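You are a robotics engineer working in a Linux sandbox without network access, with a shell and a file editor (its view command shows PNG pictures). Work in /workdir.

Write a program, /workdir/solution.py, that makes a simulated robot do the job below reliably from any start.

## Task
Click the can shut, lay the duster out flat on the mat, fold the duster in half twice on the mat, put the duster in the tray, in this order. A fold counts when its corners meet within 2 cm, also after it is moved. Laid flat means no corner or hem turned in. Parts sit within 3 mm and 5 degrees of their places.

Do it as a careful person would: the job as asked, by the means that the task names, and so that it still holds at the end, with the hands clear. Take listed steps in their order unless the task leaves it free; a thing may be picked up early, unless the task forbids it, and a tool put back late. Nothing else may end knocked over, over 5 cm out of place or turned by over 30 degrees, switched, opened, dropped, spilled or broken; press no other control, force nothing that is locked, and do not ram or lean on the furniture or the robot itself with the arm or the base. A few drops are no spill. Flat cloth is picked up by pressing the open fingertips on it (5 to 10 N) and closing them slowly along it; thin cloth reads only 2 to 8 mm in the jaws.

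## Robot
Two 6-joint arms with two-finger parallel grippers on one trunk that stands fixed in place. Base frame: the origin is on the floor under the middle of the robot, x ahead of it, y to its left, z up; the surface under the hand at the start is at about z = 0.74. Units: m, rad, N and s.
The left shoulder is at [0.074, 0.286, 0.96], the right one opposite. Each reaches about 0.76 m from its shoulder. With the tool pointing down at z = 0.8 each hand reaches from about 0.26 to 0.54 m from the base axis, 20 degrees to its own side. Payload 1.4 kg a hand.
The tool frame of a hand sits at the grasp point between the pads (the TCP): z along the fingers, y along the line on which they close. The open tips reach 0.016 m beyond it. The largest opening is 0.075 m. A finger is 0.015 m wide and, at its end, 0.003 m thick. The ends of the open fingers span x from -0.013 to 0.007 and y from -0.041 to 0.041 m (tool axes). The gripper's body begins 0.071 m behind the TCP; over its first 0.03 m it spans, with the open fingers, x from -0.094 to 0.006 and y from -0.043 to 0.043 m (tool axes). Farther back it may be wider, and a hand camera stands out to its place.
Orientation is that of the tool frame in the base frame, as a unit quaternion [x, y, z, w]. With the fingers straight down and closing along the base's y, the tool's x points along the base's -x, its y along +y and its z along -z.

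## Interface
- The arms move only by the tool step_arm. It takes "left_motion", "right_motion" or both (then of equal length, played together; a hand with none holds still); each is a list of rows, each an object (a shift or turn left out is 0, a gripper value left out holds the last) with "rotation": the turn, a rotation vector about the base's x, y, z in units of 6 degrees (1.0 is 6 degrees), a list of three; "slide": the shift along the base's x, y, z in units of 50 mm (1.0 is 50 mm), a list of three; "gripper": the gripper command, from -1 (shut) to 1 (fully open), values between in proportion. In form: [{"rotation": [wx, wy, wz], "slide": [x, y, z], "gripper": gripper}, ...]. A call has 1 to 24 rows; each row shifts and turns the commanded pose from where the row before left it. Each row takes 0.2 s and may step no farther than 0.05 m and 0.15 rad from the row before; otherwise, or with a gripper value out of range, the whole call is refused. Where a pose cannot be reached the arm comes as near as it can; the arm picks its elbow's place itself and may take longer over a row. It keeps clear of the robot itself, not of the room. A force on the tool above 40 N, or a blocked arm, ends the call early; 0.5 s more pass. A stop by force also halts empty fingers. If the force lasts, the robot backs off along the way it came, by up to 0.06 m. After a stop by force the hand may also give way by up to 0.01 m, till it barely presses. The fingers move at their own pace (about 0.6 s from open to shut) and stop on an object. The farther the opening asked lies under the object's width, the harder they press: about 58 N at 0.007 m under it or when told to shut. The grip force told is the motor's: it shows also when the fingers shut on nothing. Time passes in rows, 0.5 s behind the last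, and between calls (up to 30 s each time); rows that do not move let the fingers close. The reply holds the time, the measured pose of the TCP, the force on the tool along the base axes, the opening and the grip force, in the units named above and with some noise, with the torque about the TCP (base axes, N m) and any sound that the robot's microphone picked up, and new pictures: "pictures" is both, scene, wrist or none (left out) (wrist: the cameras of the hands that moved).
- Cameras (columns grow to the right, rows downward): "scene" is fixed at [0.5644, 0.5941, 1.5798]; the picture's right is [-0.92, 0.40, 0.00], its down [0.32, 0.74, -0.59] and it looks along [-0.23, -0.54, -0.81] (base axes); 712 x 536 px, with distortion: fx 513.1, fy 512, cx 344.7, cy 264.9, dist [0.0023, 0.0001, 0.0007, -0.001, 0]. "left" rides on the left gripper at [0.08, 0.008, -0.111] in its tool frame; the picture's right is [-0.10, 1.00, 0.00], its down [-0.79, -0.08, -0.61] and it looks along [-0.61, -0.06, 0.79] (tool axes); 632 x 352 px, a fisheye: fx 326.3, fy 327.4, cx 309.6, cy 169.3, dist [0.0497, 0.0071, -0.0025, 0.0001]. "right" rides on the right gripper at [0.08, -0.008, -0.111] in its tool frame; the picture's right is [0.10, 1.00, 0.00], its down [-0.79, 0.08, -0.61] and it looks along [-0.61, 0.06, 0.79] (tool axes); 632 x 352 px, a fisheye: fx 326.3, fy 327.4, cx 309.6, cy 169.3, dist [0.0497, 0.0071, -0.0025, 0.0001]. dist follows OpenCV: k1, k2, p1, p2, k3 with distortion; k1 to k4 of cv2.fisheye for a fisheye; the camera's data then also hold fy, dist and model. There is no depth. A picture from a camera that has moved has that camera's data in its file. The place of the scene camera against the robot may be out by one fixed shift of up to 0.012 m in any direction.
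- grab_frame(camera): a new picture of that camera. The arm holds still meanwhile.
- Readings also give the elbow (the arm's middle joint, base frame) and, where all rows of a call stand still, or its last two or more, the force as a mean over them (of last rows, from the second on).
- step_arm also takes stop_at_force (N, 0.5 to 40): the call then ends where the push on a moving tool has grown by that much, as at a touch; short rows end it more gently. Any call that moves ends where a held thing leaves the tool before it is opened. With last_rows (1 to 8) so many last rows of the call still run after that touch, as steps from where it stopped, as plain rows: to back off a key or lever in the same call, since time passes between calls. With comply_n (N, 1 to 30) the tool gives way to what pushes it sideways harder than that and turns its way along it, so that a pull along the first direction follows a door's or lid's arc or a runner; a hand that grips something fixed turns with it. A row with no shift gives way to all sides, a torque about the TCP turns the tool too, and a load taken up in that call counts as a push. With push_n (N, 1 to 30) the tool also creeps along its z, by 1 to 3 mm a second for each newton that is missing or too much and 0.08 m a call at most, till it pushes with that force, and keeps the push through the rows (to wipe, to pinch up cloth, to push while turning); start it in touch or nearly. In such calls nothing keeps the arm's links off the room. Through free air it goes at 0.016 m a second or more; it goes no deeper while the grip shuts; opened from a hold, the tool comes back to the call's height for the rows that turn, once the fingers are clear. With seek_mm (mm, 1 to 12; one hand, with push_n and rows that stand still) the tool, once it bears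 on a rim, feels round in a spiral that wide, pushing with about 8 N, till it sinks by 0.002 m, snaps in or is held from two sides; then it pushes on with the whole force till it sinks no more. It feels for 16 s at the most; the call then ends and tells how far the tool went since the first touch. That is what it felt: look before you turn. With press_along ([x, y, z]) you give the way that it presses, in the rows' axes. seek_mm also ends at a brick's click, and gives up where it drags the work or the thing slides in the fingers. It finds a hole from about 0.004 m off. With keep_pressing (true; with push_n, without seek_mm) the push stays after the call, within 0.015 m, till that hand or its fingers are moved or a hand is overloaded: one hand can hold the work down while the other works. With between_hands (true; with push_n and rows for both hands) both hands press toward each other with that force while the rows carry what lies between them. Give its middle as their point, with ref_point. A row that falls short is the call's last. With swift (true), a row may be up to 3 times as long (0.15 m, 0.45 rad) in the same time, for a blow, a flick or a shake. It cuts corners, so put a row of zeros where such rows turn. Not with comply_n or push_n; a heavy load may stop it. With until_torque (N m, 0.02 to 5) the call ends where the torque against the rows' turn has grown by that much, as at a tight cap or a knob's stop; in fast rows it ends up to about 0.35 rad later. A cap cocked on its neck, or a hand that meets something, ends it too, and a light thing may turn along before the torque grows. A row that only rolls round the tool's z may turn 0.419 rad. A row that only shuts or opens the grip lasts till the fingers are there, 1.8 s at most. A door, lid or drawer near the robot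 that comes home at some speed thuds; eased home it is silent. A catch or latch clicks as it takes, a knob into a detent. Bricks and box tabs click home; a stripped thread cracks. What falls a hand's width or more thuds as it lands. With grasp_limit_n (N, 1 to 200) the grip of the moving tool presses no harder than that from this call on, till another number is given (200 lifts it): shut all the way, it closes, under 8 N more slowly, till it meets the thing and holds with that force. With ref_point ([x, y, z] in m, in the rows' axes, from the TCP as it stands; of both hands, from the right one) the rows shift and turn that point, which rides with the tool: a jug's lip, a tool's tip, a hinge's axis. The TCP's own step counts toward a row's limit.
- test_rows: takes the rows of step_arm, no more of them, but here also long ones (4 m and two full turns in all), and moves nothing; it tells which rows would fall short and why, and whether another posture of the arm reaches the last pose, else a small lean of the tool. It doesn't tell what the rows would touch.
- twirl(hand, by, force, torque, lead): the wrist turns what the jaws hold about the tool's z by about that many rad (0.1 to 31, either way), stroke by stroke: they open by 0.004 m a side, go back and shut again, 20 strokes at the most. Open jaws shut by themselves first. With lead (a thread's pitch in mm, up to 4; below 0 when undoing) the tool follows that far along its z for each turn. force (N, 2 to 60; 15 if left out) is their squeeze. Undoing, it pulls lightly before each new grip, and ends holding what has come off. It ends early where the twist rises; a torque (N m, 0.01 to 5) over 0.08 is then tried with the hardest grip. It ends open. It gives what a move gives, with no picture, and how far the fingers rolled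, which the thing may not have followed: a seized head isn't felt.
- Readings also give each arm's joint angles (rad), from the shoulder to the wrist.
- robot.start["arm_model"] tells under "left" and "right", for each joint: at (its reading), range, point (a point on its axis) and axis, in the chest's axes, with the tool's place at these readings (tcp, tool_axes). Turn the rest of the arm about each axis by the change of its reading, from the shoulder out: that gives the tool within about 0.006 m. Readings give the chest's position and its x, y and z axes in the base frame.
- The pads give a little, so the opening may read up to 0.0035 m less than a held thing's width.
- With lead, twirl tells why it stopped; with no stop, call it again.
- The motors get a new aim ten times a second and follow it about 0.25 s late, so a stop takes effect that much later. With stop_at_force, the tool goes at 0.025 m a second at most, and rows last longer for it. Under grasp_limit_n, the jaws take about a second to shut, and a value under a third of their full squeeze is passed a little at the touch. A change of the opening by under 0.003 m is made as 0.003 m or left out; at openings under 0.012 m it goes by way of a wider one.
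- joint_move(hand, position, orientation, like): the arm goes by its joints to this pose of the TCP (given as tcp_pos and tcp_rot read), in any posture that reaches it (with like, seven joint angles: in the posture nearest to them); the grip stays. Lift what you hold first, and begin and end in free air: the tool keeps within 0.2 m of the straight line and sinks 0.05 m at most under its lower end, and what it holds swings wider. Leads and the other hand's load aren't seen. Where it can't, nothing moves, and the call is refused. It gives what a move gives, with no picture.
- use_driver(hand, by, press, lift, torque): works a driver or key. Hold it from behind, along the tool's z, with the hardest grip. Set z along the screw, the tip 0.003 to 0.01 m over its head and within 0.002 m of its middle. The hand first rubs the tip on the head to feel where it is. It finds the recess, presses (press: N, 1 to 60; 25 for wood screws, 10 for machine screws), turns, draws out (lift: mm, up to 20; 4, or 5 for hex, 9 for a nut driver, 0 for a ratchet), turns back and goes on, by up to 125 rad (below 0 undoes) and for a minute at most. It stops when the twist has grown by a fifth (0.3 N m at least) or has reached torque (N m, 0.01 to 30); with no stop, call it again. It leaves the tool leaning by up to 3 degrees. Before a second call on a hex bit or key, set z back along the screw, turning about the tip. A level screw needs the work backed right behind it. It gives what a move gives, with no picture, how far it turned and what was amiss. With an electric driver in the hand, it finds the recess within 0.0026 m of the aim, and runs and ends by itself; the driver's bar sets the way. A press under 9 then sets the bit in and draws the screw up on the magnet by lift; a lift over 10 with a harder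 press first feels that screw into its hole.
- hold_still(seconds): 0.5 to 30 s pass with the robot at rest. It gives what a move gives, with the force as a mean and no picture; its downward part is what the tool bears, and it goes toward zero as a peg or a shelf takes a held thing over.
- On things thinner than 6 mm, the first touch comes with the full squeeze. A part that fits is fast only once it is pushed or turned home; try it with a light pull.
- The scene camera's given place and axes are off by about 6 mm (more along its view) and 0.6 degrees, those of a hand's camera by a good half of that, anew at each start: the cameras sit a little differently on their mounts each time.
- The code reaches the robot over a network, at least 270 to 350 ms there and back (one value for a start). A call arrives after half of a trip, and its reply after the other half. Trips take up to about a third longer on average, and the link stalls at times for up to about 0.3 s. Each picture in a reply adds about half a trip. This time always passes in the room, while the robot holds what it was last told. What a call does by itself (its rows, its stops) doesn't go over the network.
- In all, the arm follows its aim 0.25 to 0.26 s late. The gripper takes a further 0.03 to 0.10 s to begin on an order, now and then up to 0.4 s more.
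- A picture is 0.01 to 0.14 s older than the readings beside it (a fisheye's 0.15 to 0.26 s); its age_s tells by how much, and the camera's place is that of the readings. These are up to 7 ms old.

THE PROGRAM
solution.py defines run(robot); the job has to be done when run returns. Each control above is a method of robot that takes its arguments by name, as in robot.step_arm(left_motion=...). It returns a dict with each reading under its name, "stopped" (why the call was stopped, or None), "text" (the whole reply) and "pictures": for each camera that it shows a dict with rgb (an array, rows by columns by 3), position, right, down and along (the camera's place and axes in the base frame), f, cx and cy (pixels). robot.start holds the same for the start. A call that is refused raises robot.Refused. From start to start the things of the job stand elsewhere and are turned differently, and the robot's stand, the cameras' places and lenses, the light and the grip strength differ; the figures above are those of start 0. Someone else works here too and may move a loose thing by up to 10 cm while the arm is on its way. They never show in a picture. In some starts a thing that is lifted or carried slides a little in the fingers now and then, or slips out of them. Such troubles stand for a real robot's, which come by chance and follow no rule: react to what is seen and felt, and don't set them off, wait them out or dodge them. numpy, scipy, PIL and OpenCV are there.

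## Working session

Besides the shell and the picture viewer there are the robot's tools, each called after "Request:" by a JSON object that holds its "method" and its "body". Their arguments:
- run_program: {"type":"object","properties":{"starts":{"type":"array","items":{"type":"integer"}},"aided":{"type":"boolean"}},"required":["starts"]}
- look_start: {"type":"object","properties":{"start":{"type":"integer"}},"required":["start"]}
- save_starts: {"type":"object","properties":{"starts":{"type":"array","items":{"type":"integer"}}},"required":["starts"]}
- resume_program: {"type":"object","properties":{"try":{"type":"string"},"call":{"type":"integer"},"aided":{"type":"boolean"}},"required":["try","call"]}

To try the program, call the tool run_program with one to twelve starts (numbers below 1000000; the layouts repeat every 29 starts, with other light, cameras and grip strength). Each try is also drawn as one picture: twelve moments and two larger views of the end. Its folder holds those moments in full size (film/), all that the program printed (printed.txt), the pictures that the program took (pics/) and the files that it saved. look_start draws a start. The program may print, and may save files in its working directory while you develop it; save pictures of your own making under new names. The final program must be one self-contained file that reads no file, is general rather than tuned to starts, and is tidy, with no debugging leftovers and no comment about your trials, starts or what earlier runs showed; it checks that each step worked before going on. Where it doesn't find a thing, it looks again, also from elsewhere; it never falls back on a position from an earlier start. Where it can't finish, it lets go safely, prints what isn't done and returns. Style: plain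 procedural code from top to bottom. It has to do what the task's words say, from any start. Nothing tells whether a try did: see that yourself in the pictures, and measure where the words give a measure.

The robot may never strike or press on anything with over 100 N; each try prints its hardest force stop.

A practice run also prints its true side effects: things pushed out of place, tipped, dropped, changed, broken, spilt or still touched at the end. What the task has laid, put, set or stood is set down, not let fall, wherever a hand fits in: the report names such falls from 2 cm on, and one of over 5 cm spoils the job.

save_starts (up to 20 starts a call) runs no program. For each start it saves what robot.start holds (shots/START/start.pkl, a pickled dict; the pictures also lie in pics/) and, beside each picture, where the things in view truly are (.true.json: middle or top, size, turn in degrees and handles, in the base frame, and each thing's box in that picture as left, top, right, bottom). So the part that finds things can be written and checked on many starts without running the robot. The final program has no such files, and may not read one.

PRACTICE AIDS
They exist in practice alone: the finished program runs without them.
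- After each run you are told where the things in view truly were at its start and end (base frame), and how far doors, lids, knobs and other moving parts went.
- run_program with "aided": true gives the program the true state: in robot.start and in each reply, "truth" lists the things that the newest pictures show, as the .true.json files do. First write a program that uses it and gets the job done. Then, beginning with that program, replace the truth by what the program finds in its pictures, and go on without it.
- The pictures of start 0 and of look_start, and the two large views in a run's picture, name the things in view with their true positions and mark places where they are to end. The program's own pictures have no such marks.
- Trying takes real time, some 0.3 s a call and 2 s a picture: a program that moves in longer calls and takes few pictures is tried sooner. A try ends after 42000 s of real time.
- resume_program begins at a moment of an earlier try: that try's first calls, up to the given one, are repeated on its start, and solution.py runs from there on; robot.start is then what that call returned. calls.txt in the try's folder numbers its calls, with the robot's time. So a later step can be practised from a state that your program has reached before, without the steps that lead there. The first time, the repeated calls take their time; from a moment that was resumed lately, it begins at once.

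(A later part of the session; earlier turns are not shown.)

```bash
cd /workdir/dev; ls -la; wc -l *.py; cat mk.sh; cat core.py
```

```text
total 180
drwxr-xr-x 2 agent agent  4096 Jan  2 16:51 .
drwxr-xr-x 9 agent agent  4096 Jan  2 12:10 ..
-rw-r--r-- 1 agent agent   971 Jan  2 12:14 b2.py
-rw-r--r-- 1 agent agent  4801 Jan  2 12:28 base.py
-rw-r--r-- 1 agent agent  5214 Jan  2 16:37 can.py
-rw-r--r-- 1 agent agent  7434 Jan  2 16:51 cloth.py
-rw-r--r-- 1 agent agent 23303 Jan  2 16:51 core.py
-rw-r--r-- 1 agent agent  2947 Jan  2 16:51 dbg.py
-rw-r--r-- 1 agent agent  1242 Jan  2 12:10 e1.py
-rw-r--r-- 1 agent agent   801 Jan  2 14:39 e10.py
-rw-r--r-- 1 agent agent  2311 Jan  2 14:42 e11.py
-rw-r--r-- 1 agent agent  1741 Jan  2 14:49 e12.py
-rw-r--r-- 1 agent agent  2057 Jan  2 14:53 e13.py
-rw-r--r-- 1 agent agent  2374 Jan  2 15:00 e14.py
-rw-r--r-- 1 agent agent   271 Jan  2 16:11 e15.py
-rw-r--r-- 1 agent agent   787 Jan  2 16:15 e16.py
-rw-r--r-- 1 agent agent   193 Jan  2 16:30 e17.py
-rw-r--r-- 1 agent agent   736 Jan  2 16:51 e18.py
-rw-r--r-- 1 agent agent  1233 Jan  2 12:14 e2.py
-rw-r--r-- 1 agent agent  1548 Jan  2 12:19 e3.py
-rw-r--r-- 1 agent agent  1001 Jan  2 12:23 e4.py
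-rw-r--r-- 1 agent agent   994 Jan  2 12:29 e5.py
-rw-r--r-- 1 agent agent  1167 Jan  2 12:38 e6.py
-rw-r--r-- 1 agent agent   678 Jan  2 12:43 e7.py
-rw-r--r-- 1 agent agent  1328 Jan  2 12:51 e8.py
-rw-r--r-- 1 agent agent   751 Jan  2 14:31 e9.py
-rw-r--r-- 1 agent agent  1279 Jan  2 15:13 laid.py
-rwxr-xr-x 1 agent agent   731 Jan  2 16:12 mk.sh
-rw-r--r-- 1 agent agent  3188 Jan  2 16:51 off.py
-rw-r--r-- 1 agent agent  3972 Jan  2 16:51 see.py
-rw-r--r-- 1 agent agent  1032 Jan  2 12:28 sheet.py
-rw-r--r-- 1 agent agent   626 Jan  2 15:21 t1.py
-rw-r--r-- 1 agent agent  4757 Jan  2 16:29 things.py
-rw-r--r-- 1 agent agent  3076 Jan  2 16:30 tray.py
-rw-r--r-- 1 agent agent  2680 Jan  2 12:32 vis0.py
-rw-r--r-- 1 agent agent  1377 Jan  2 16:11 x.py
   23 b2.py
  124 base.py
  115 can.py
  161 cloth.py
  547 core.py
   46 dbg.py
   20 e1.py
   13 e10.py
   40 e11.py
   29 e12.py
   39 e13.py
   48 e14.py
    8 e15.py
   13 e16.py
    4 e17.py
   15 e18.py
   19 e2.py
   27 e3.py
   16 e4.py
   21 e5.py
   21 e6.py
   10 e7.py
   28 e8.py
   14 e9.py
   23 laid.py
   51 off.py
   72 see.py
   17 sheet.py
    7 t1.py
   96 things.py
   67 tray.py
   51 vis0.py
   26 x.py
 1811 total
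#!/bin/bash
cd /workdir/dev; cat "$@" > ../solution.py; python3 - <<'P'
import ast,builtins,collections
src=open('/workdir/solution.py').read(); t=ast.parse(src)
c=collections.Counter(n.name for n in t.body if isinstance(n,ast.FunctionDef))
print('dups',[k for k,v in c.items() if v>1])
g={}; exec(src,g)
import symtable
def walk(s):
    for y in s.get_symbols():
        if y.is_global() and y.is_referenced() and y.get_name() not in g and not hasattr(builtins,y.get_name()): print('undefined',y.get_name(),'in',s.get_name())
        if s.get_type()=='function' and y.is_local() and y.get_name() in c: print('shadow',y.get_name(),'in',s.get_name())
    for k in s.get_children(): walk(k)
walk(symtable.symtable(src,'s','exec'))
P
import cv2
import numpy as np
from scipy.optimize import least_squares
from scipy.spatial.transform import Rotation

HANDS = ("left", "right")
SIDE = {"left": 1.0, "right": -1.0}
OTHER = {"left": "right", "right": "left"}
UP = np.array([0.0, 0.0, 1.0])
TABLE = 0.74
OPEN = 0.075
DOWN_TOOL = np.diag([-1.0, 1.0, -1.0])
TIP = np.array([0.003, 0.0, 0.016])
ERROR_TERMS = 24

S = {}


# ---------------------------------------------------------------- geometry

def unit(v):
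    v = np.asarray(v, float)
    return v / (np.linalg.norm(v) + 1e-12)


def length(v):
    return float(np.linalg.norm(v))


def rot(v):
    return cv2.Rodrigues(np.asarray(v, float))[0]


def rotvec(R):
    return Rotation.from_matrix(R).as_rotvec()


def heading(v):
    return float(np.degrees(np.arctan2(v[1], v[0])))


def direction(degrees):
    return np.array([np.cos(np.radians(degrees)), np.sin(np.radians(degrees))])


def wrap(degrees, period=360.0):
    return (degrees + period / 2) % period - period / 2


def above(xy, level):
    return np.array([xy[0], xy[1], TABLE + level])


# ---------------------------------------------------------------- arm model

def tool(yaw, pitch=0.0):
    """Fingers down, turned by yaw and leaning forward by pitch (degrees)."""
    return rot([0, 0, np.radians(yaw)]) @ rot([0, -np.radians(pitch), 0]) @ DOWN_TOOL


def shoulder(hand):
    return np.array([0.06, 0.3 * SIDE[hand], 0.96])


def arm_chain(hand, p, R):
    """Joint points and axes for a TCP pose, and how far it is from the arm's limits."""
    upper, fore = 0.264, 0.2523
    wrist = p - 0.044 * R[:, 0] - 0.1663 * R[:, 2]
    w = wrist - shoulder(hand)
    Z = rot([0, 0, np.arctan2(w[1], w[0])])
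    M = Z.T @ R @ DOWN_TOOL
    pitch, side, roll = np.arctan2(M[0, 2], M[2, 2]), -np.arcsin(np.clip(M[1, 2], -1, 1)), np.arctan2(M[1, 0], M[1, 1])
    x, z = np.hypot(w[0], w[1]) - 0.02 + 0.074 * np.sin(pitch), w[2] + 0.074 * np.cos(pitch)
    span = np.hypot(x, z)
    bend = np.arccos(np.clip((span ** 2 - upper ** 2 - fore ** 2) / (2 * upper * fore), -1, 1))
    lift = np.arctan2(x, z) - np.arctan2(fore * np.sin(bend), upper + fore * np.cos(bend))
    elbow = bend + 0.2402
    room = min((upper + fore - span) * 8, 3.054 - elbow, 1.536 - abs(pitch + np.pi - lift - elbow),
               1.536 - abs(side), 2.059 - abs(roll), lift + 1.2)
    P = Z @ rot([0, pitch, 0])
    top = shoulder(hand) + 0.02 * Z[:, 0]
    points = [shoulder(hand), top, top + upper * Z @ [np.sin(lift), 0, np.cos(lift)], wrist + 0.074 * P[:, 2], wrist, wrist]
    return np.array(points), np.array([UP, Z[:, 1], Z[:, 1], Z[:, 1], P[:, 0], R[:, 2]]), room


def error_basis(hand, p, R):
    """Turn and shift of the tool for each kind of error: joint zeros, mounts, sag and link lengths."""
    points, axes, _ = arm_chain(hand, p, R)
    joint = np.c_[axes, np.cross(axes, p - points)]
    sag = np.sum(axes * np.cross(p - 0.04 * R[:, 0] - 0.13 * R[:, 2] - points, -UP), axis=1)
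    eye, none = np.eye(3), np.zeros((3, 3))
    links = np.diff(points[1:5], axis=0)
    return np.vstack([0.03 * joint,
                      0.012 * np.c_[eye, np.cross(eye, p - points[0])][:2], 0.007 * np.c_[none, eye],
                      0.008 * np.c_[R.T, none], 0.005 * np.c_[none, R.T],
                      0.1 * (joint * sag[:, None])[1:5],
                      0.003 * np.c_[none, links / np.linalg.norm(links, axis=1, keepdims=True)]]).T


def read_pose(hand, reply=None):
    reply = reply or S["reply"]
    return np.array(reply[hand + "_tcp_pos"], float), Rotation.from_quat(reply[hand + "_tcp_rot"]).as_matrix()


def to_true(hand, p, R):
    """Where the fingertips truly are when the arm reads this pose."""
    e = error_basis(hand, p, R) @ S["error"][hand]
    R = rot(e[:3]) @ R
    return p + e[3:] + R @ (TIP + S["tip"][hand]), R


def to_read(hand, tip, R):
    p, Q = tip - R @ TIP, R
    for _ in range(3):
        e = error_basis(hand, p, Q) @ S["error"][hand]
        p, Q = tip - e[3:] - R @ (TIP + S["tip"][hand]), rot(-e[:3]) @ R
    return p, Q


def pose(hand):
    return to_true(hand, *read_pose(hand))


def aim(hand):
    return to_true(hand, *S["aim"][hand])


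def hand_points(tip, R, width):
    """Points on the fingers, the gripper's body and, last, the camera."""
    fingers = [(x, side * (width / 2 + 0.003 + 0.27 * s), -s) for s in (0, 0.015, 0.03, 0.05, 0.07) for side in (-1, 1)
               for x in (0.004, -0.006 - 0.45 * s, -0.016 - 0.9 * s)]
    body = [(x, y, -s) for x in (0.005, -0.045, -0.097) for y in (-0.05, 0, 0.05) for s in (0.087, 0.13, 0.18)]
    return tip + np.array(fingers + body + [(0.04, 0, -0.135), (0.08, 0, -0.121)]) @ R.T


def clearance(points, posts):
    """The least distance from points to upright posts given by their tops."""
    d = points[:, None] - posts[None]
    d[..., 2] = np.maximum(d[..., 2], 0)
    return float(np.sqrt((d ** 2).sum(2).min())) if len(posts) else 1.0


def margin(hand, tip, R):
    """How easily a pose is reached: below 0 not at all, from 0.2 on freely. The robot's own beam and post count."""
    p, Q = to_read(hand, np.asarray(tip, float), R)
    points = hand_points(p + Q @ TIP, Q, OPEN)
    beam = np.maximum(points[:, 0] - 0.172, points[:, 2] - 0.86).min()
    post = length((points[-1] - shoulder(hand))[:2]) - 0.095
    return min(arm_chain(hand, p, Q)[2], 16 * beam, 16 * post)


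def posed(hand, tip, yaw, lean=0.0, most=35.0):
    """A pose at this point that the arm reaches with ease, leaning as nearly as it can by lean."""
    tip, best = np.asarray(tip, float), None
    for pitch in sorted(np.arange(-20, most + 0.1, 2.5), key=lambda pitch: abs(pitch - lean)):
        room = min(margin(hand, tip, tool(yaw, pitch)), 0.2)
        if best is None or room > best[0]:
            best = room, tool(yaw, pitch)
        if room >= 0.2:
            break
    return tip, best[1]


# ---------------------------------------------------------------- motion

def line(hand, start, goal, step=0.03, rows=None):
    """Poses along a straight way; the wrist rolls the way round that it can."""
    (p0, R0), (p1, R1) = start, goal
    y0, y1 = (heading(p - shoulder(hand)) + wrap(heading(R[:, 1]) - 90 - heading(p - shoulder(hand))) for p, R in (start, goal))
    L0, L1 = tool(y0).T @ R0, tool(y1).T @ R1
    lean = rotvec(L1 @ L0.T)
    rows = rows or max(1, int(np.ceil(max(length(p1 - p0) / step, np.hypot(length(lean), np.radians(y1 - y0)) / 0.13))))
    return [(p0 + (p1 - p0) * t, tool(y0 + (y1 - y0) * t) @ rot(lean * t) @ L0) for t in np.arange(1, rows + 1) / rows]


def play(paths, widths=None, **options):
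    """Send true fingertip poses, one a row (None holds still), with the openings wanted in each row."""
    widths = widths or {}
    count = max(len(path) for path in paths.values())
    for first in range(0, count, 24):
        motions, last = {}, min(count, first + 24)
        for hand, path in paths.items():
            rows = motions[hand + "_motion"] = []
            for k in range(first, last):
                p0, R0 = S["aim"][hand]
                p, R = to_read(hand, *path[k]) if k < len(path) and path[k] is not None else (p0, R0)
                slide, turn = p - p0, rotvec(R @ R0.T)
                slide, turn = slide * min(1, 0.0495 / (length(slide) + 1e-9)), turn * min(1, 0.148 / (length(turn) + 1e-9))
                rows.append({"slide": (slide / 0.05).tolist(), "rotation": (turn / np.radians(6)).tolist()})
                if hand in widths:
                    width = np.atleast_1d(widths[hand])
                    rows[-1]["gripper"] = float(np.clip(2 * width[min(k, len(width) - 1)] / OPEN - 1, -1, 1))
                S["aim"][hand] = p0 + slide, rot(turn) @ R0
        extra = {k: v for k, v in options.items() if k != "pictures" or last == count}
        S["reply"] = S["robot"].step_arm(**motions, **extra)
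        S["heard"] += str(S["reply"].get("heard") or "")
        if S["reply"]["stopped"]:
            for hand in paths:
                S["aim"][hand] = read_pose(hand)
            return False
        if "push_n" in options:
            for hand in paths:
                S["aim"][hand][0][2] = read_pose(hand)[0][2] - options["push_n"] / 800
    return True


def move(goals, step=0.04, widths=None, rest=0, **options):
    """Straight lines to the goals, all hands arriving together."""
    starts = {hand: aim(hand) for hand in goals}
    rows = max(len(line(hand, starts[hand], goals[hand], step)) for hand in goals)
    return play({hand: line(hand, starts[hand], goals[hand], rows=rows) + [None] * rest for hand in goals}, widths, **options)


def shift(hands, offset, step=0.03, **options):
    return move({hand: (aim(hand)[0] + offset, aim(hand)[1]) for hand in hands}, step, **options)


def grip(hands, widths, **options):
    return play({hand: [None] * len(widths) for hand in hands}, {hand: widths for hand in hands}, **options)


def opening(hand):
    return S["reply"][hand + "_opening"]


def height(hand):
    return pose(hand)[0][2] - TABLE


def settle(places, tolerance=0.002, tries=3, loose=0.008):
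    """Make up for the joints' friction till the fingertips read at these places."""
    for _ in range(tries):
        off = {hand: places[hand] - pose(hand)[0] for hand in places}
        if not tolerance < max(map(length, off.values())) < 0.03:
            break
        move({hand: (aim(hand)[0] + off[hand], aim(hand)[1]) for hand in places}, rest=1)
    return max(length(places[hand] - pose(hand)[0]) for hand in places) < loose


def lower(goals, **options):
    """Come down the last few centimetres onto the goals, straight from above."""
    move({hand: (p + 0.02 * UP, R) for hand, (p, R) in goals.items()}, 0.015, rest=1, **options)
    if not settle({hand: p + 0.018 * UP for hand, (p, R) in goals.items()}, 0.003, 2, loose=0.015):
        return False
    return shift(goals, -0.016 * UP, 0.006, rest=1) and settle({hand: p for hand, (p, R) in goals.items()})


def travel(goals, level=0.12, widths=None, **options):
    """Go to the goals over the top of everything on the table."""
    paths = {}
    for hand, (p, R) in goals.items():
        here = aim(hand)
        rise = (above(here[0], level), here[1]) if here[0][2] < TABLE + level - 0.01 else here
        over = (above(p, level), R) if p[2] < TABLE + level - 0.01 else (p, R)
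        paths[hand] = line(hand, here, rise, 0.035) + line(hand, rise, over, 0.045) + line(hand, over, (p, R), 0.025) + [None] * 2
    arrived = play(paths, widths, **options)
    for hand, goal in goals.items():
        if length(pose(hand)[0] - aim(hand)[0]) > 0.012 and margin(hand, *goal) > 0.05:
            S["aim"][hand] = read_pose(hand)[0], S["aim"][hand][1]
    return arrived


def shut(hands, rows=3, **options):
    """Close the fingers; true if each hand then holds something."""
    grip(hands, list(np.linspace(max(map(opening, hands)), 0, rows + 1)[1:]), **options)
    for _ in range(3):
        if S["reply"]["stopped"]:
            grip(hands, [0], **options)
    return holding(hands)


def holding(hands):
    return all(opening(hand) > 0.0003 for hand in hands)


# ---------------------------------------------------------------- cameras

def lens(cam):
    return np.array([cam["f"], cam.get("fy", cam["f"])]), np.array([cam["cx"], cam["cy"]]), np.array(cam.get("dist", [0.0] * 5), float)


def rays(cam, pixels):
    """Unit rays through pixels, in the camera's own axes."""
    f, centre, dist = lens(cam)
    m = (np.asarray(pixels, float).reshape(-1, 2) - centre) / f
    if cam.get("model") == "fisheye":
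        bent = angle = np.linalg.norm(m, axis=1) + 1e-9
        for _ in range(6):
            angle = bent / np.polyval(np.r_[dist[3::-1], 1], angle ** 2)
        return np.c_[m * (np.sin(angle) / bent)[:, None], np.cos(angle)]
    d = np.c_[cv2.undistortPoints(m[:, None], np.eye(3), dist)[:, 0], np.ones(len(m))] if len(m) else np.zeros((0, 3))
    return d / np.linalg.norm(d, axis=1, keepdims=True)


def pixels_of(cam, d):
    """Pixels of directions given in the camera's own axes."""
    f, centre, dist = lens(cam)
    if cam.get("model") == "fisheye":
        r = np.hypot(d[:, 0], d[:, 1]) + 1e-12
        angle = np.minimum(np.arctan2(r, d[:, 2]), 1.6)
        return d[:, :2] * (angle * np.polyval(np.r_[dist[3::-1], 1], angle ** 2) / r)[:, None] * f + centre
    x, y = np.clip(d[:, :2] / np.maximum(d[:, 2:], 1e-3), -2, 2).T
    r2 = x * x + y * y
    k = 1 + dist[0] * r2 + dist[1] * r2 ** 2 + dist[4] * r2 ** 3
    return np.c_[x * k + 2 * dist[2] * x * y + dist[3] * (r2 + 2 * x * x),
                 y * k + 2 * dist[3] * x * y + dist[2] * (r2 + 2 * y * y)] * f + centre


def camera_pose(view, e=None):
    """The camera's true place and axes."""
    if e is None:
        e = view["basis"] @ S["error"][view["name"]]
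    E = rot(e[:3])
    return view["pivot"] + e[3:] + E @ (view["position"] - view["pivot"]), E @ view["axes"]


def project(view, points):
    place, axes = camera_pose(view)
    return pixels_of(view, (np.asarray(points, float).reshape(-1, 3) - place) @ axes)


def on_plane(view, pixels, level=0.0):
    """Where pixels lie on a level plane at this height over the table."""
    place, axes = camera_pose(view)
    d = rays(view, pixels) @ axes.T
    return place[:2] + d[:, :2] * ((TABLE + level - place[2]) / np.minimum(d[:, 2], -0.02))[:, None]


def sample(image, pixels):
    q = np.asarray(pixels, np.float32)
    flat = q.reshape(len(q), -1, 2)
    return cv2.remap(image, flat, None, cv2.INTER_LINEAR, borderMode=cv2.BORDER_REPLICATE).reshape(q.shape[:-1] + image.shape[2:])


def make_view(name, reply, picture):
    """A picture with what is needed to place it, in white-balanced log colours."""
    view = dict(picture, name=name, position=np.array(picture["position"], float))
    u, _, vt = np.linalg.svd(np.array([picture["right"], picture["down"], picture["along"]], float).T)
    view["axes"] = u @ vt
    if name == "scene":
        view["pivot"], view["basis"] = view["position"], np.diag([0.01] * 3 + [0.01] * 3)
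    else:
        view["pivot"], view["tool"] = read_pose(name, reply)
        view["basis"], view["opening"] = error_basis(name, view["pivot"], view["tool"]), reply[name + "_opening"]
    x = cv2.GaussianBlur(picture["rgb"].astype(np.float32), (0, 0), 0.8) + 4
    top = x.max(2)
    pale = (x.min(2) > 0.75 * top) & (top > np.percentile(top, 60)) & (top < 250)
    if name not in S["white"] and pale.sum() > 2000:
        S["white"][name] = np.median(x[pale], axis=0)
    white = S["white"].get(name, np.ones(3, np.float32))
    view["log"] = np.log(x * (white.mean() / white)).astype(np.float32)
    return view


def colour(log, name):
    r, g, b = log.transpose(2, 0, 1)
    if name == "green":
        return (g - r > 0.3) & (g - b > 0.08)
    if name == "greenish":
        return (g - r > 0.08) & (g - b > 0.06)
    if name == "blue":
        return (b - r > 0.55) & (b - g > 0.35)
    return (r - b > 0.33) & (r - g > 0.03) & (r - g < 0.6) & (g - b > 0.17)


def overhead(view, centre, half, level, cell):
    """The picture spread on a level plane: the places of the cells, their colours and which of them it covers."""
    steps = np.arange(-half, half, cell)
    grid = np.stack(np.meshgrid(steps, steps, indexing="ij"), -1) + centre[:2]
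    pixels = project(view, np.c_[grid.reshape(-1, 2), np.full(len(steps) ** 2, TABLE + level)]).reshape(grid.shape)
    return grid, sample(view["log"], pixels), np.all((pixels > 1) & (pixels < np.array(view["log"].shape[1::-1]) - 2), axis=-1)


def blobs(mask, smallest):
    """The connected parts of a mask, largest first."""
    count, labels, stats, _ = cv2.connectedComponentsWithStats(mask.astype(np.uint8))
    return [labels == i for i in np.argsort(-stats[1:, 4]) + 1 if stats[i, 4] >= smallest]


def tidy(mask, size=3):
    return cv2.morphologyEx(mask.astype(np.uint8), cv2.MORPH_OPEN, np.ones((size, size), np.uint8)) > 0


def outline(mask):
    """Border pixels of a mask, and the outward direction at each."""
    contours, _ = cv2.findContours(mask.astype(np.uint8), cv2.RETR_LIST, cv2.CHAIN_APPROX_NONE)
    if not contours:
        return np.zeros((0, 2)), np.zeros((0, 2))
    p = np.vstack(contours)[:, 0]
    soft = cv2.GaussianBlur(mask.astype(np.float32), (0, 0), 2.5)
    n = -np.c_[cv2.Sobel(soft, -1, 1, 0)[p[:, 1], p[:, 0]], cv2.Sobel(soft, -1, 0, 1)[p[:, 1], p[:, 0]]]
    inside = (p.min(1) > 5) & (p[:, 0] < mask.shape[1] - 6) & (p[:, 1] < mask.shape[0] - 6)
    return p[inside].astype(float), (n / (np.linalg.norm(n, axis=1, keepdims=True) + 1e-9))[inside]


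def table_border(view, mask):
    """Exact pixels of a dark mask's border where the pale table lies behind it."""
    p, n = outline(mask)
    if not len(p):
        return p
    t = np.arange(-3, 5.1, 0.5)
    r, g, b = sample(view["log"], p[:, None] + n[:, None] * t[:, None]).transpose(2, 0, 1)
    good = (np.abs(r - g)[:, -1] < 0.1) & (np.abs(b - g)[:, -1] < 0.12) & (r[:, -1] - r[:, 0] > 0.7)
    v = np.exp(r)
    share = np.clip((v[:, -1:] - v) / (v[:, -1:] - v[:, :1] + 1e-6), 0, 1)
    return (p + n * (t[0] - 0.25 + 0.5 * share.sum(1))[:, None])[good]


# ---------------------------------------------------------------- calibration on the mat's edges

def mat_corners(mat=None):
    x, y, turn, a, b = S["mat"] if mat is None else mat
    return np.array([[a, b], [-a, b], [-a, -b], [a, -b]]) @ rot([0, 0, turn])[:2, :2].T + [x, y]


def mat_pixels(view):
    parts = blobs(tidy(colour(view["log"], "green"), 5), 600)
    if not parts:
        return np.zeros((0, 2))
    return table_border(view, np.any([m for m in parts if m.sum() > 0.2 * parts[0].sum()], axis=0))


def edge_misfit(view, x, sides=None):
    """Pixel distances from the seen mat edge to the model; x is the camera's error, then the mat."""
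    place, axes = camera_pose(view, x[:6])
    d = view["edge"] @ axes.T
    a = np.c_[mat_corners(x[6:]), np.full(4, TABLE)] - place
    b = np.roll(a, -1, axis=0)
    n = np.cross(a, b)
    n /= np.linalg.norm(n, axis=1, keepdims=True)
    off = d @ n.T
    if sides is None:
        a, b = (v / np.linalg.norm(v, axis=1, keepdims=True) for v in (a, b))
        beyond = np.maximum(0, np.maximum(-d @ np.cross(n, a).T, -d @ np.cross(b, n).T))
        sides = np.argmin(np.hypot(off, beyond), axis=1)
    return off[np.arange(len(d)), sides] * view["f"], sides


def calibrate(scales=(3.0, 1.5)):
    """Fit the mat, the scene camera and both arms' errors to all mat edges seen so far."""
    spans = {"scene": slice(5, 11), "left": slice(11, 11 + ERROR_TERMS), "right": slice(11 + ERROR_TERMS, None)}
    for scale in scales:
        x = np.r_[S["mat"], S["error"]["scene"], S["error"]["left"], S["error"]["right"]]
        prior = np.r_[np.full(5, 1 / 0.03 ** 2), np.ones(len(x) - 5)]
        H, g = np.diag(prior), prior * (x - np.r_[S["mat_seen"], np.zeros(len(x) - 5)])
        for view in S["edges"]:
            local = np.r_[view["basis"] @ S["error"][view["name"]], S["mat"]]
            r, sides = edge_misfit(view, local)
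            J = np.array([edge_misfit(view, local + 1e-5 * e, sides)[0] - r for e in np.eye(11)]).T / 1e-5
            A = np.zeros((len(r), len(x)))
            A[:, :5], A[:, spans[view["name"]]] = J[:, 6:], J[:, :6] @ view["basis"]
            w = (2.0 if view["name"] == "scene" else 0.25) / (1 + (r / scale) ** 2)
            H, g = H + A.T @ (A * w[:, None]), g + A.T @ (w * r)
        x -= np.linalg.solve(H, g)
        S["mat"] = x[:5]
        S["error"] = {name: x[span] for name, span in spans.items()}


def remember_edges(view):
    edge = mat_pixels(view)
    if len(edge) >= 40:
        edge = edge[np.linspace(0, len(edge) - 1, 200 if view["name"] == "scene" else 48).astype(int)]
        S["edges"].append(dict({k: view[k] for k in ("name", "position", "axes", "pivot", "basis", "f")}, edge=rays(view, edge)))


def views(learn=True):
    """The pictures of the last reply; the mat's edges in them refine the calibration."""
    found = {name: make_view(name, S["reply"], picture) for name, picture in S["reply"].get("pictures", {}).items()}
    if learn:
        for name in HANDS:
            if name in found:
                remember_edges(found[name])
        calibrate()
    return found


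def look(name="scene"):
    return make_view(name, S["reply"], S["robot"].grab_frame(camera=name)["pictures"][name])


def find_fingertips(hand, shots):
    """How far the fingertips lie from where the hand's camera expects them."""
    view = shots[0]
    bright = np.max([2.5 * np.exp(v["log"].max(2)) - 1.5 * np.exp(v["log"].min(2)) for v in shots], axis=0)

    def expected(offset):
        tips = view["pivot"] + (offset + [[0.0065, -0.0388, 0.0135], [0.0065, 0.0388, 0.0135]]) @ view["tool"].T
        return pixels_of(view, (tips - view["position"]) @ view["axes"])

    seen = []
    for u, v in np.round(expected(np.zeros(3))).astype(int):
        patch = cv2.resize(bright[v - 30:v + 45, u - 30:u + 30], None, fx=4, fy=4, interpolation=cv2.INTER_LINEAR)
        dark = blobs(patch < 0.6 * np.percentile(patch, 5) + 0.4 * np.percentile(patch, 50), 1000)
        if not dark or dark[0][0].any():
            return np.zeros(3)
        rows, columns = np.nonzero(dark[0])
        seen.append([u - 30.4 + columns[rows < rows.min() + 8].mean() / 4, v - 30.4 + rows.min() / 4])
    fit = least_squares(lambda d: np.r_[(expected(d) - seen).ravel(), d / 0.008], np.zeros(3))
    return fit.x if length(fit.x) < 0.015 else np.zeros(3)


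def begin(robot):
    S.clear()
    S.update(robot=robot, reply=robot.start, edges=[], white={}, heard="", tip={hand: np.zeros(3) for hand in HANDS},
             error={"scene": np.zeros(6), "left": np.zeros(ERROR_TERMS), "right": np.zeros(ERROR_TERMS)})
    S["aim"] = {hand: read_pose(hand) for hand in HANDS}


def find_mat(view):
    if len(mat_pixels(view)) < 200:
        return False
    points = on_plane(view, outline(blobs(tidy(colour(view["log"], "green"), 7), 1)[0])[0])
    centre, size, turn = cv2.minAreaRect(points.astype(np.float32))
    if abs(wrap(turn, 180)) > 45:
        size = size[::-1]
    S["mat"] = S["mat_seen"] = np.r_[centre, np.radians(wrap(turn, 90)), np.array(size) / 2]
    remember_edges(view)
    calibrate((30, 10, 3))
    return True


def parked(hand):
    return np.array([0.22, 0.41 * SIDE[hand], 0.97]), tool(20 * SIDE[hand])


def park(hands=HANDS):
    travel({hand: parked(hand) for hand in hands}, widths={hand: OPEN for hand in hands})


def survey():
    """Find the mat, then view it with both hands to learn where the arms truly are."""
    park()
    if not find_mat(look()):
        return False
    x, y = S["mat"][:2]
    shots = {hand: [] for hand in HANDS}
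    plan = [((-0.20, 0.20, 0.22), 35, 0), ((-0.02, 0.20, 0.13), 75, 10), ((-0.17, 0.13, 0.11), 5, 15), ((-0.10, 0.17, 0.20), 45, 25)]
    for (dx, dy, level), yaw, pitch in plan:
        move({hand: posed(hand, above((max(x + dx, 0.23), y + dy * SIDE[hand]), level), -yaw * SIDE[hand], pitch) for hand in HANDS},
             0.048, rest=2, pictures="wrist")
        for hand, view in views(False).items():
            shots[hand].append(view)
            remember_edges(view)
    calibrate((40, 20, 10, 5, 3, 1.5, 1.5))
    for hand in HANDS:
        S["tip"][hand] = find_fingertips(hand, shots[hand])
    return True
```

```bash
cd /workdir/dev; cat things.py; cat see.py
```

```text
# ---------------------------------------------------------------- finding things

CAN = {"colour": "yellow", "radius": 0.0255, "height": 0.038}
LID = {"colour": "greenish", "radius": 0.0285, "height": 0.012}
TRAY_SIDE, TRAY_HEIGHT = 0.225, 0.03


def ring_mean(image, inner, outer):
    steps = np.arange(-int(outer), int(outer) + 1)
    far = np.hypot(*np.meshgrid(steps, steps))
    kernel = ((far >= inner) & (far <= outer)).astype(np.float32)
    return cv2.filter2D(image.astype(np.float32), -1, kernel / kernel.sum())


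def find_disc(view, disc, centre, reach, level=None):
    """The middle of a round top within reach of a point, and how much of its rim shows (0 to 1)."""
    cell = 0.002 if reach > 0.2 else 0.001 if reach > 0.03 else 0.0005
    level, place = level or disc["height"], camera_pose(view)[0]
    grid, log, seen = overhead(view, centre, reach + disc["radius"] + 0.02, level, cell)
    log = cv2.GaussianBlur(log, (0, 0), 0.8)
    toward, drop = (place[:2] - centre[:2]) / cell, disc["height"] / (place[2] - TABLE - level + disc["height"])
    gx, gy = (cv2.Sobel(log, -1, *order) / (8000 * cell) for order in ((0, 1), (1, 0)))
    radius, score = disc["radius"] / cell, np.zeros(seen.shape, np.float32)
    for angle in range(0, 180, 6):
        c, s = direction(angle)
        edge = np.linalg.norm(c * gx + s * gy, axis=2) - np.linalg.norm(c * gy - s * gx, axis=2)
        edge = (np.clip(edge, 0, None) / (np.abs(edge) + 0.04) * seen).astype(np.float32)
        for spoke in (radius * direction(angle), -radius * direction(angle)):
            foot = reach < 0.03 and (toward - spoke) @ spoke > 0
            rims = [(spoke, 0.4), (spoke + drop * (toward - spoke), 0.6)] if foot else [(spoke, 1.0)]
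            for (x, y), weight in rims:
                score += weight / 60 * cv2.warpAffine(edge, np.float32([[1, 0, -y], [0, 1, -x]]), edge.shape)
    paint = colour(log, disc["colour"]) & seen
    score *= (ring_mean(paint, 0, 0.85 * radius) > 0.45) & (np.linalg.norm(grid - centre[:2], axis=2) < reach)
    if disc is CAN:
        score *= 1 - ring_mean(paint, 1.15 * radius, 1.35 * radius)
    best = np.unravel_index(score.argmax(), score.shape)
    near = np.clip(score - 0.85 * score[best], 0, None) * (np.linalg.norm(grid - grid[best], axis=2) < 0.005) + 1e-12
    return np.tensordot(near, grid, 2) / near.sum(), float(score[best])


def find_tray(view):
    """The tray's middle and turn, or None if the view does not show all of it."""
    cell, centre = 0.002, S["mat"][:2] + [0, 0.25]
    grid, foot, _ = overhead(view, centre, 0.36, 0.002, cell)
    _, rim, seen = overhead(view, centre, 0.36, TRAY_HEIGHT, cell)
    for part in blobs(tidy(colour(foot, "blue") & colour(rim, "blue") & seen), 0.01 / cell ** 2):
        middle, size, turn = cv2.minAreaRect(grid[part].astype(np.float32))
        if np.abs(np.array(size) - TRAY_SIDE).max() < 0.022:
            return np.array(middle), wrap(turn, 90)
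    return None


def ring(centre, radius, top):
    return np.array([above(centre + radius * direction(a), top) for a in range(0, 360, 15)])


def clutter(view, centre, reach):
    """Posts on the coloured things that lie round a point."""
    grid, log, seen = overhead(view, centre, reach, 0.005, 0.003)
    mask = tidy((np.ptp(log, axis=2) > 0.45) & (log.max(2) > 4) & ~colour(log, "green") & seen, 2)
    return np.c_[grid[mask], np.where(colour(log, "yellow")[mask], TABLE + 0.06, TABLE + 0.03)][::2]


def hand_view(hand):
    return views()[hand] if hand in S["reply"].get("pictures", {}) else look(hand)


def search(disc, hand):
    """Find a disc in the scene picture, or else by sweeping the hand's camera over the table."""
    centre = S["mat"][:2] + [0, -0.2]
    xy, score = find_disc(look(), disc, centre, 0.4)
    for spot in centre + [(-0.08, -0.05), (0.06, -0.05), (-0.08, -0.25), (0.0, 0.12)]:
        if score > 0.35:
            break
        travel({hand: posed(hand, above(spot, 0.24), 0)}, pictures="wrist")
        xy, score = find_disc(hand_view(hand), disc, spot, 0.22)
    return xy if score > 0.35 else None


def search_tray():
    """Find the tray in the scene picture, or else from high above with the left hand's camera."""
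    tray = find_tray(look())
    for dx, dy in ((0.0, 0.3), (-0.06, 0.25), (0.06, 0.35)):
        if tray is None:
            travel({"left": posed("left", above(S["mat"][:2] + [dx + 0.03, dy], 0.36), 0, 10)}, pictures="wrist")
            tray = find_tray(hand_view("left"))
    return tray


def tray_posts(middle, turn):
    along = np.linspace(-1, 1, 21)[:, None]
    return np.array([above(xy, TRAY_HEIGHT) for a in turn + np.arange(0, 360, 90)
                     for xy in middle + TRAY_SIDE / 2 * (direction(a) + along * direction(a + 90))])


# ---------------------------------------------------------------- seeing the duster

HEM = 0.29
STEP = 0.002


def covered(view):
    """The pixels that the robot itself fills."""
    log = view["log"]
    if view["name"] == "scene":
        return tidy((np.ptp(log, axis=2) < 0.22) & (log.max(2) < 4.3), 5).astype(np.uint8)
    mask = np.zeros(log.shape[:2], np.uint8)
    points = project(view, hand_points(*to_true(view["name"], view["pivot"], view["tool"]), view["opening"]))
    fingers = points[:30].reshape(5, 2, 3, 2)
    for part in (fingers[:, 0], fingers[:, 1], fingers[4]):
        cv2.fillConvexPoly(mask, cv2.convexHull(part.reshape(-1, 2).astype(np.int32)), 1)
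    return cv2.dilate(mask, np.ones((9, 9), np.uint8))


def duster_border(view, centre, half, level=0.003):
    """The duster's outline, anticlockwise in even steps, and which of its points are not hidden."""
    cell = 0.0015 if half > 0.2 else 0.001
    grid, log, seen = overhead(view, centre, half, level, cell)
    parts = blobs(tidy(colour(log, "yellow") & seen), 0.001 / cell ** 2)
    if not parts:
        return np.zeros((0, 2)), np.zeros(0, bool)
    hidden = ~seen | (overhead(dict(view, log=covered(view)), centre, half, level, cell)[1] > 0)
    hidden[[0, -1]] = hidden[:, [0, -1]] = True
    hidden = cv2.dilate(hidden.astype(np.uint8), np.ones((5, 5), np.uint8)) > 0
    columns, rows = max(cv2.findContours(parts[0].astype(np.uint8), cv2.RETR_EXTERNAL, cv2.CHAIN_APPROX_NONE)[0], key=len)[:, 0].T
    points = sum(np.roll(grid[rows, columns], k, axis=0) for k in (-1, 0, 1)) / 3
    walked = np.r_[0, np.cumsum(np.linalg.norm(np.diff(points, axis=0), axis=1))]
    picks = np.searchsorted(walked, np.arange(0, walked[-1], STEP))
    if cv2.contourArea(points.astype(np.float32), True) < 0:
        picks = picks[::-1]
    return points[picks], ~hidden[rows, columns][picks]


def hem_from(border, sure, start, way):
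    """The straight stretch of outline that leaves a point: a point on it, its direction and its length."""
    found = border[start], unit(border[(start + 10 * way) % len(border)] - border[start]), 0.0
    for reach in (0.025, 0.04, 0.06, 0.08, 0.12, 0.16, 0.2, 0.25):
        picks = (start + way * np.arange(4, int(reach / STEP))) % len(border)
        middle = border[picks].mean(0)
        along, across = np.linalg.svd(border[picks] - middle, full_matrices=False)[2]
        if not sure[picks].all() or np.abs((border[picks] - middle) @ across).max() > 0.002 + 0.025 * reach:
            break
        found = (middle, along * np.sign(along @ found[1]), reach) if reach < 0.1 else found[:2] + (reach,)
    return found


def corners_of(border, sure):
    """The outline's tips. Ways and hems are the directions and straight lengths to the right and left, seen from outside."""
    ahead, behind = np.roll(border, -10, axis=0) - border, np.roll(border, 10, axis=0) - border
    angles = np.degrees(np.arctan2(behind[:, 1], behind[:, 0]) - np.arctan2(ahead[:, 1], ahead[:, 0])) % 360
    sharpest = np.min([np.roll(angles, k) for k in range(-7, 8)], axis=0) if len(border) else angles
    corners = []
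    for i in np.nonzero((angles == sharpest) & (angles < 140) & sure)[0]:
        (a, right, hem_a), (b, left, hem_b) = hem_from(border, sure, i, 1), hem_from(border, sure, i, -1)
        angle, tip = (heading(left) - heading(right)) % 360, border[i]
        if 60 < angle < 120 and min(hem_a, hem_b) > 0:
            tip = a + right * np.linalg.solve(np.c_[right, -left], b - a)[0]
        blunt = np.linalg.norm(border - tip, axis=1).min()
        corners.append({"tip": tip, "point": border[i], "angle": angle, "inward": heading(right) + angle / 2, "ways": (right, left),
                        "hems": (hem_a, hem_b), "blunt": blunt, "clean": abs(angle - 90) < 15 and min(hem_a, hem_b) > 0.03 and blunt < 0.008})
    return corners


def corners_in(view, centre, half, level=0.003):
    return corners_of(*duster_border(view, centre, half, level))
```

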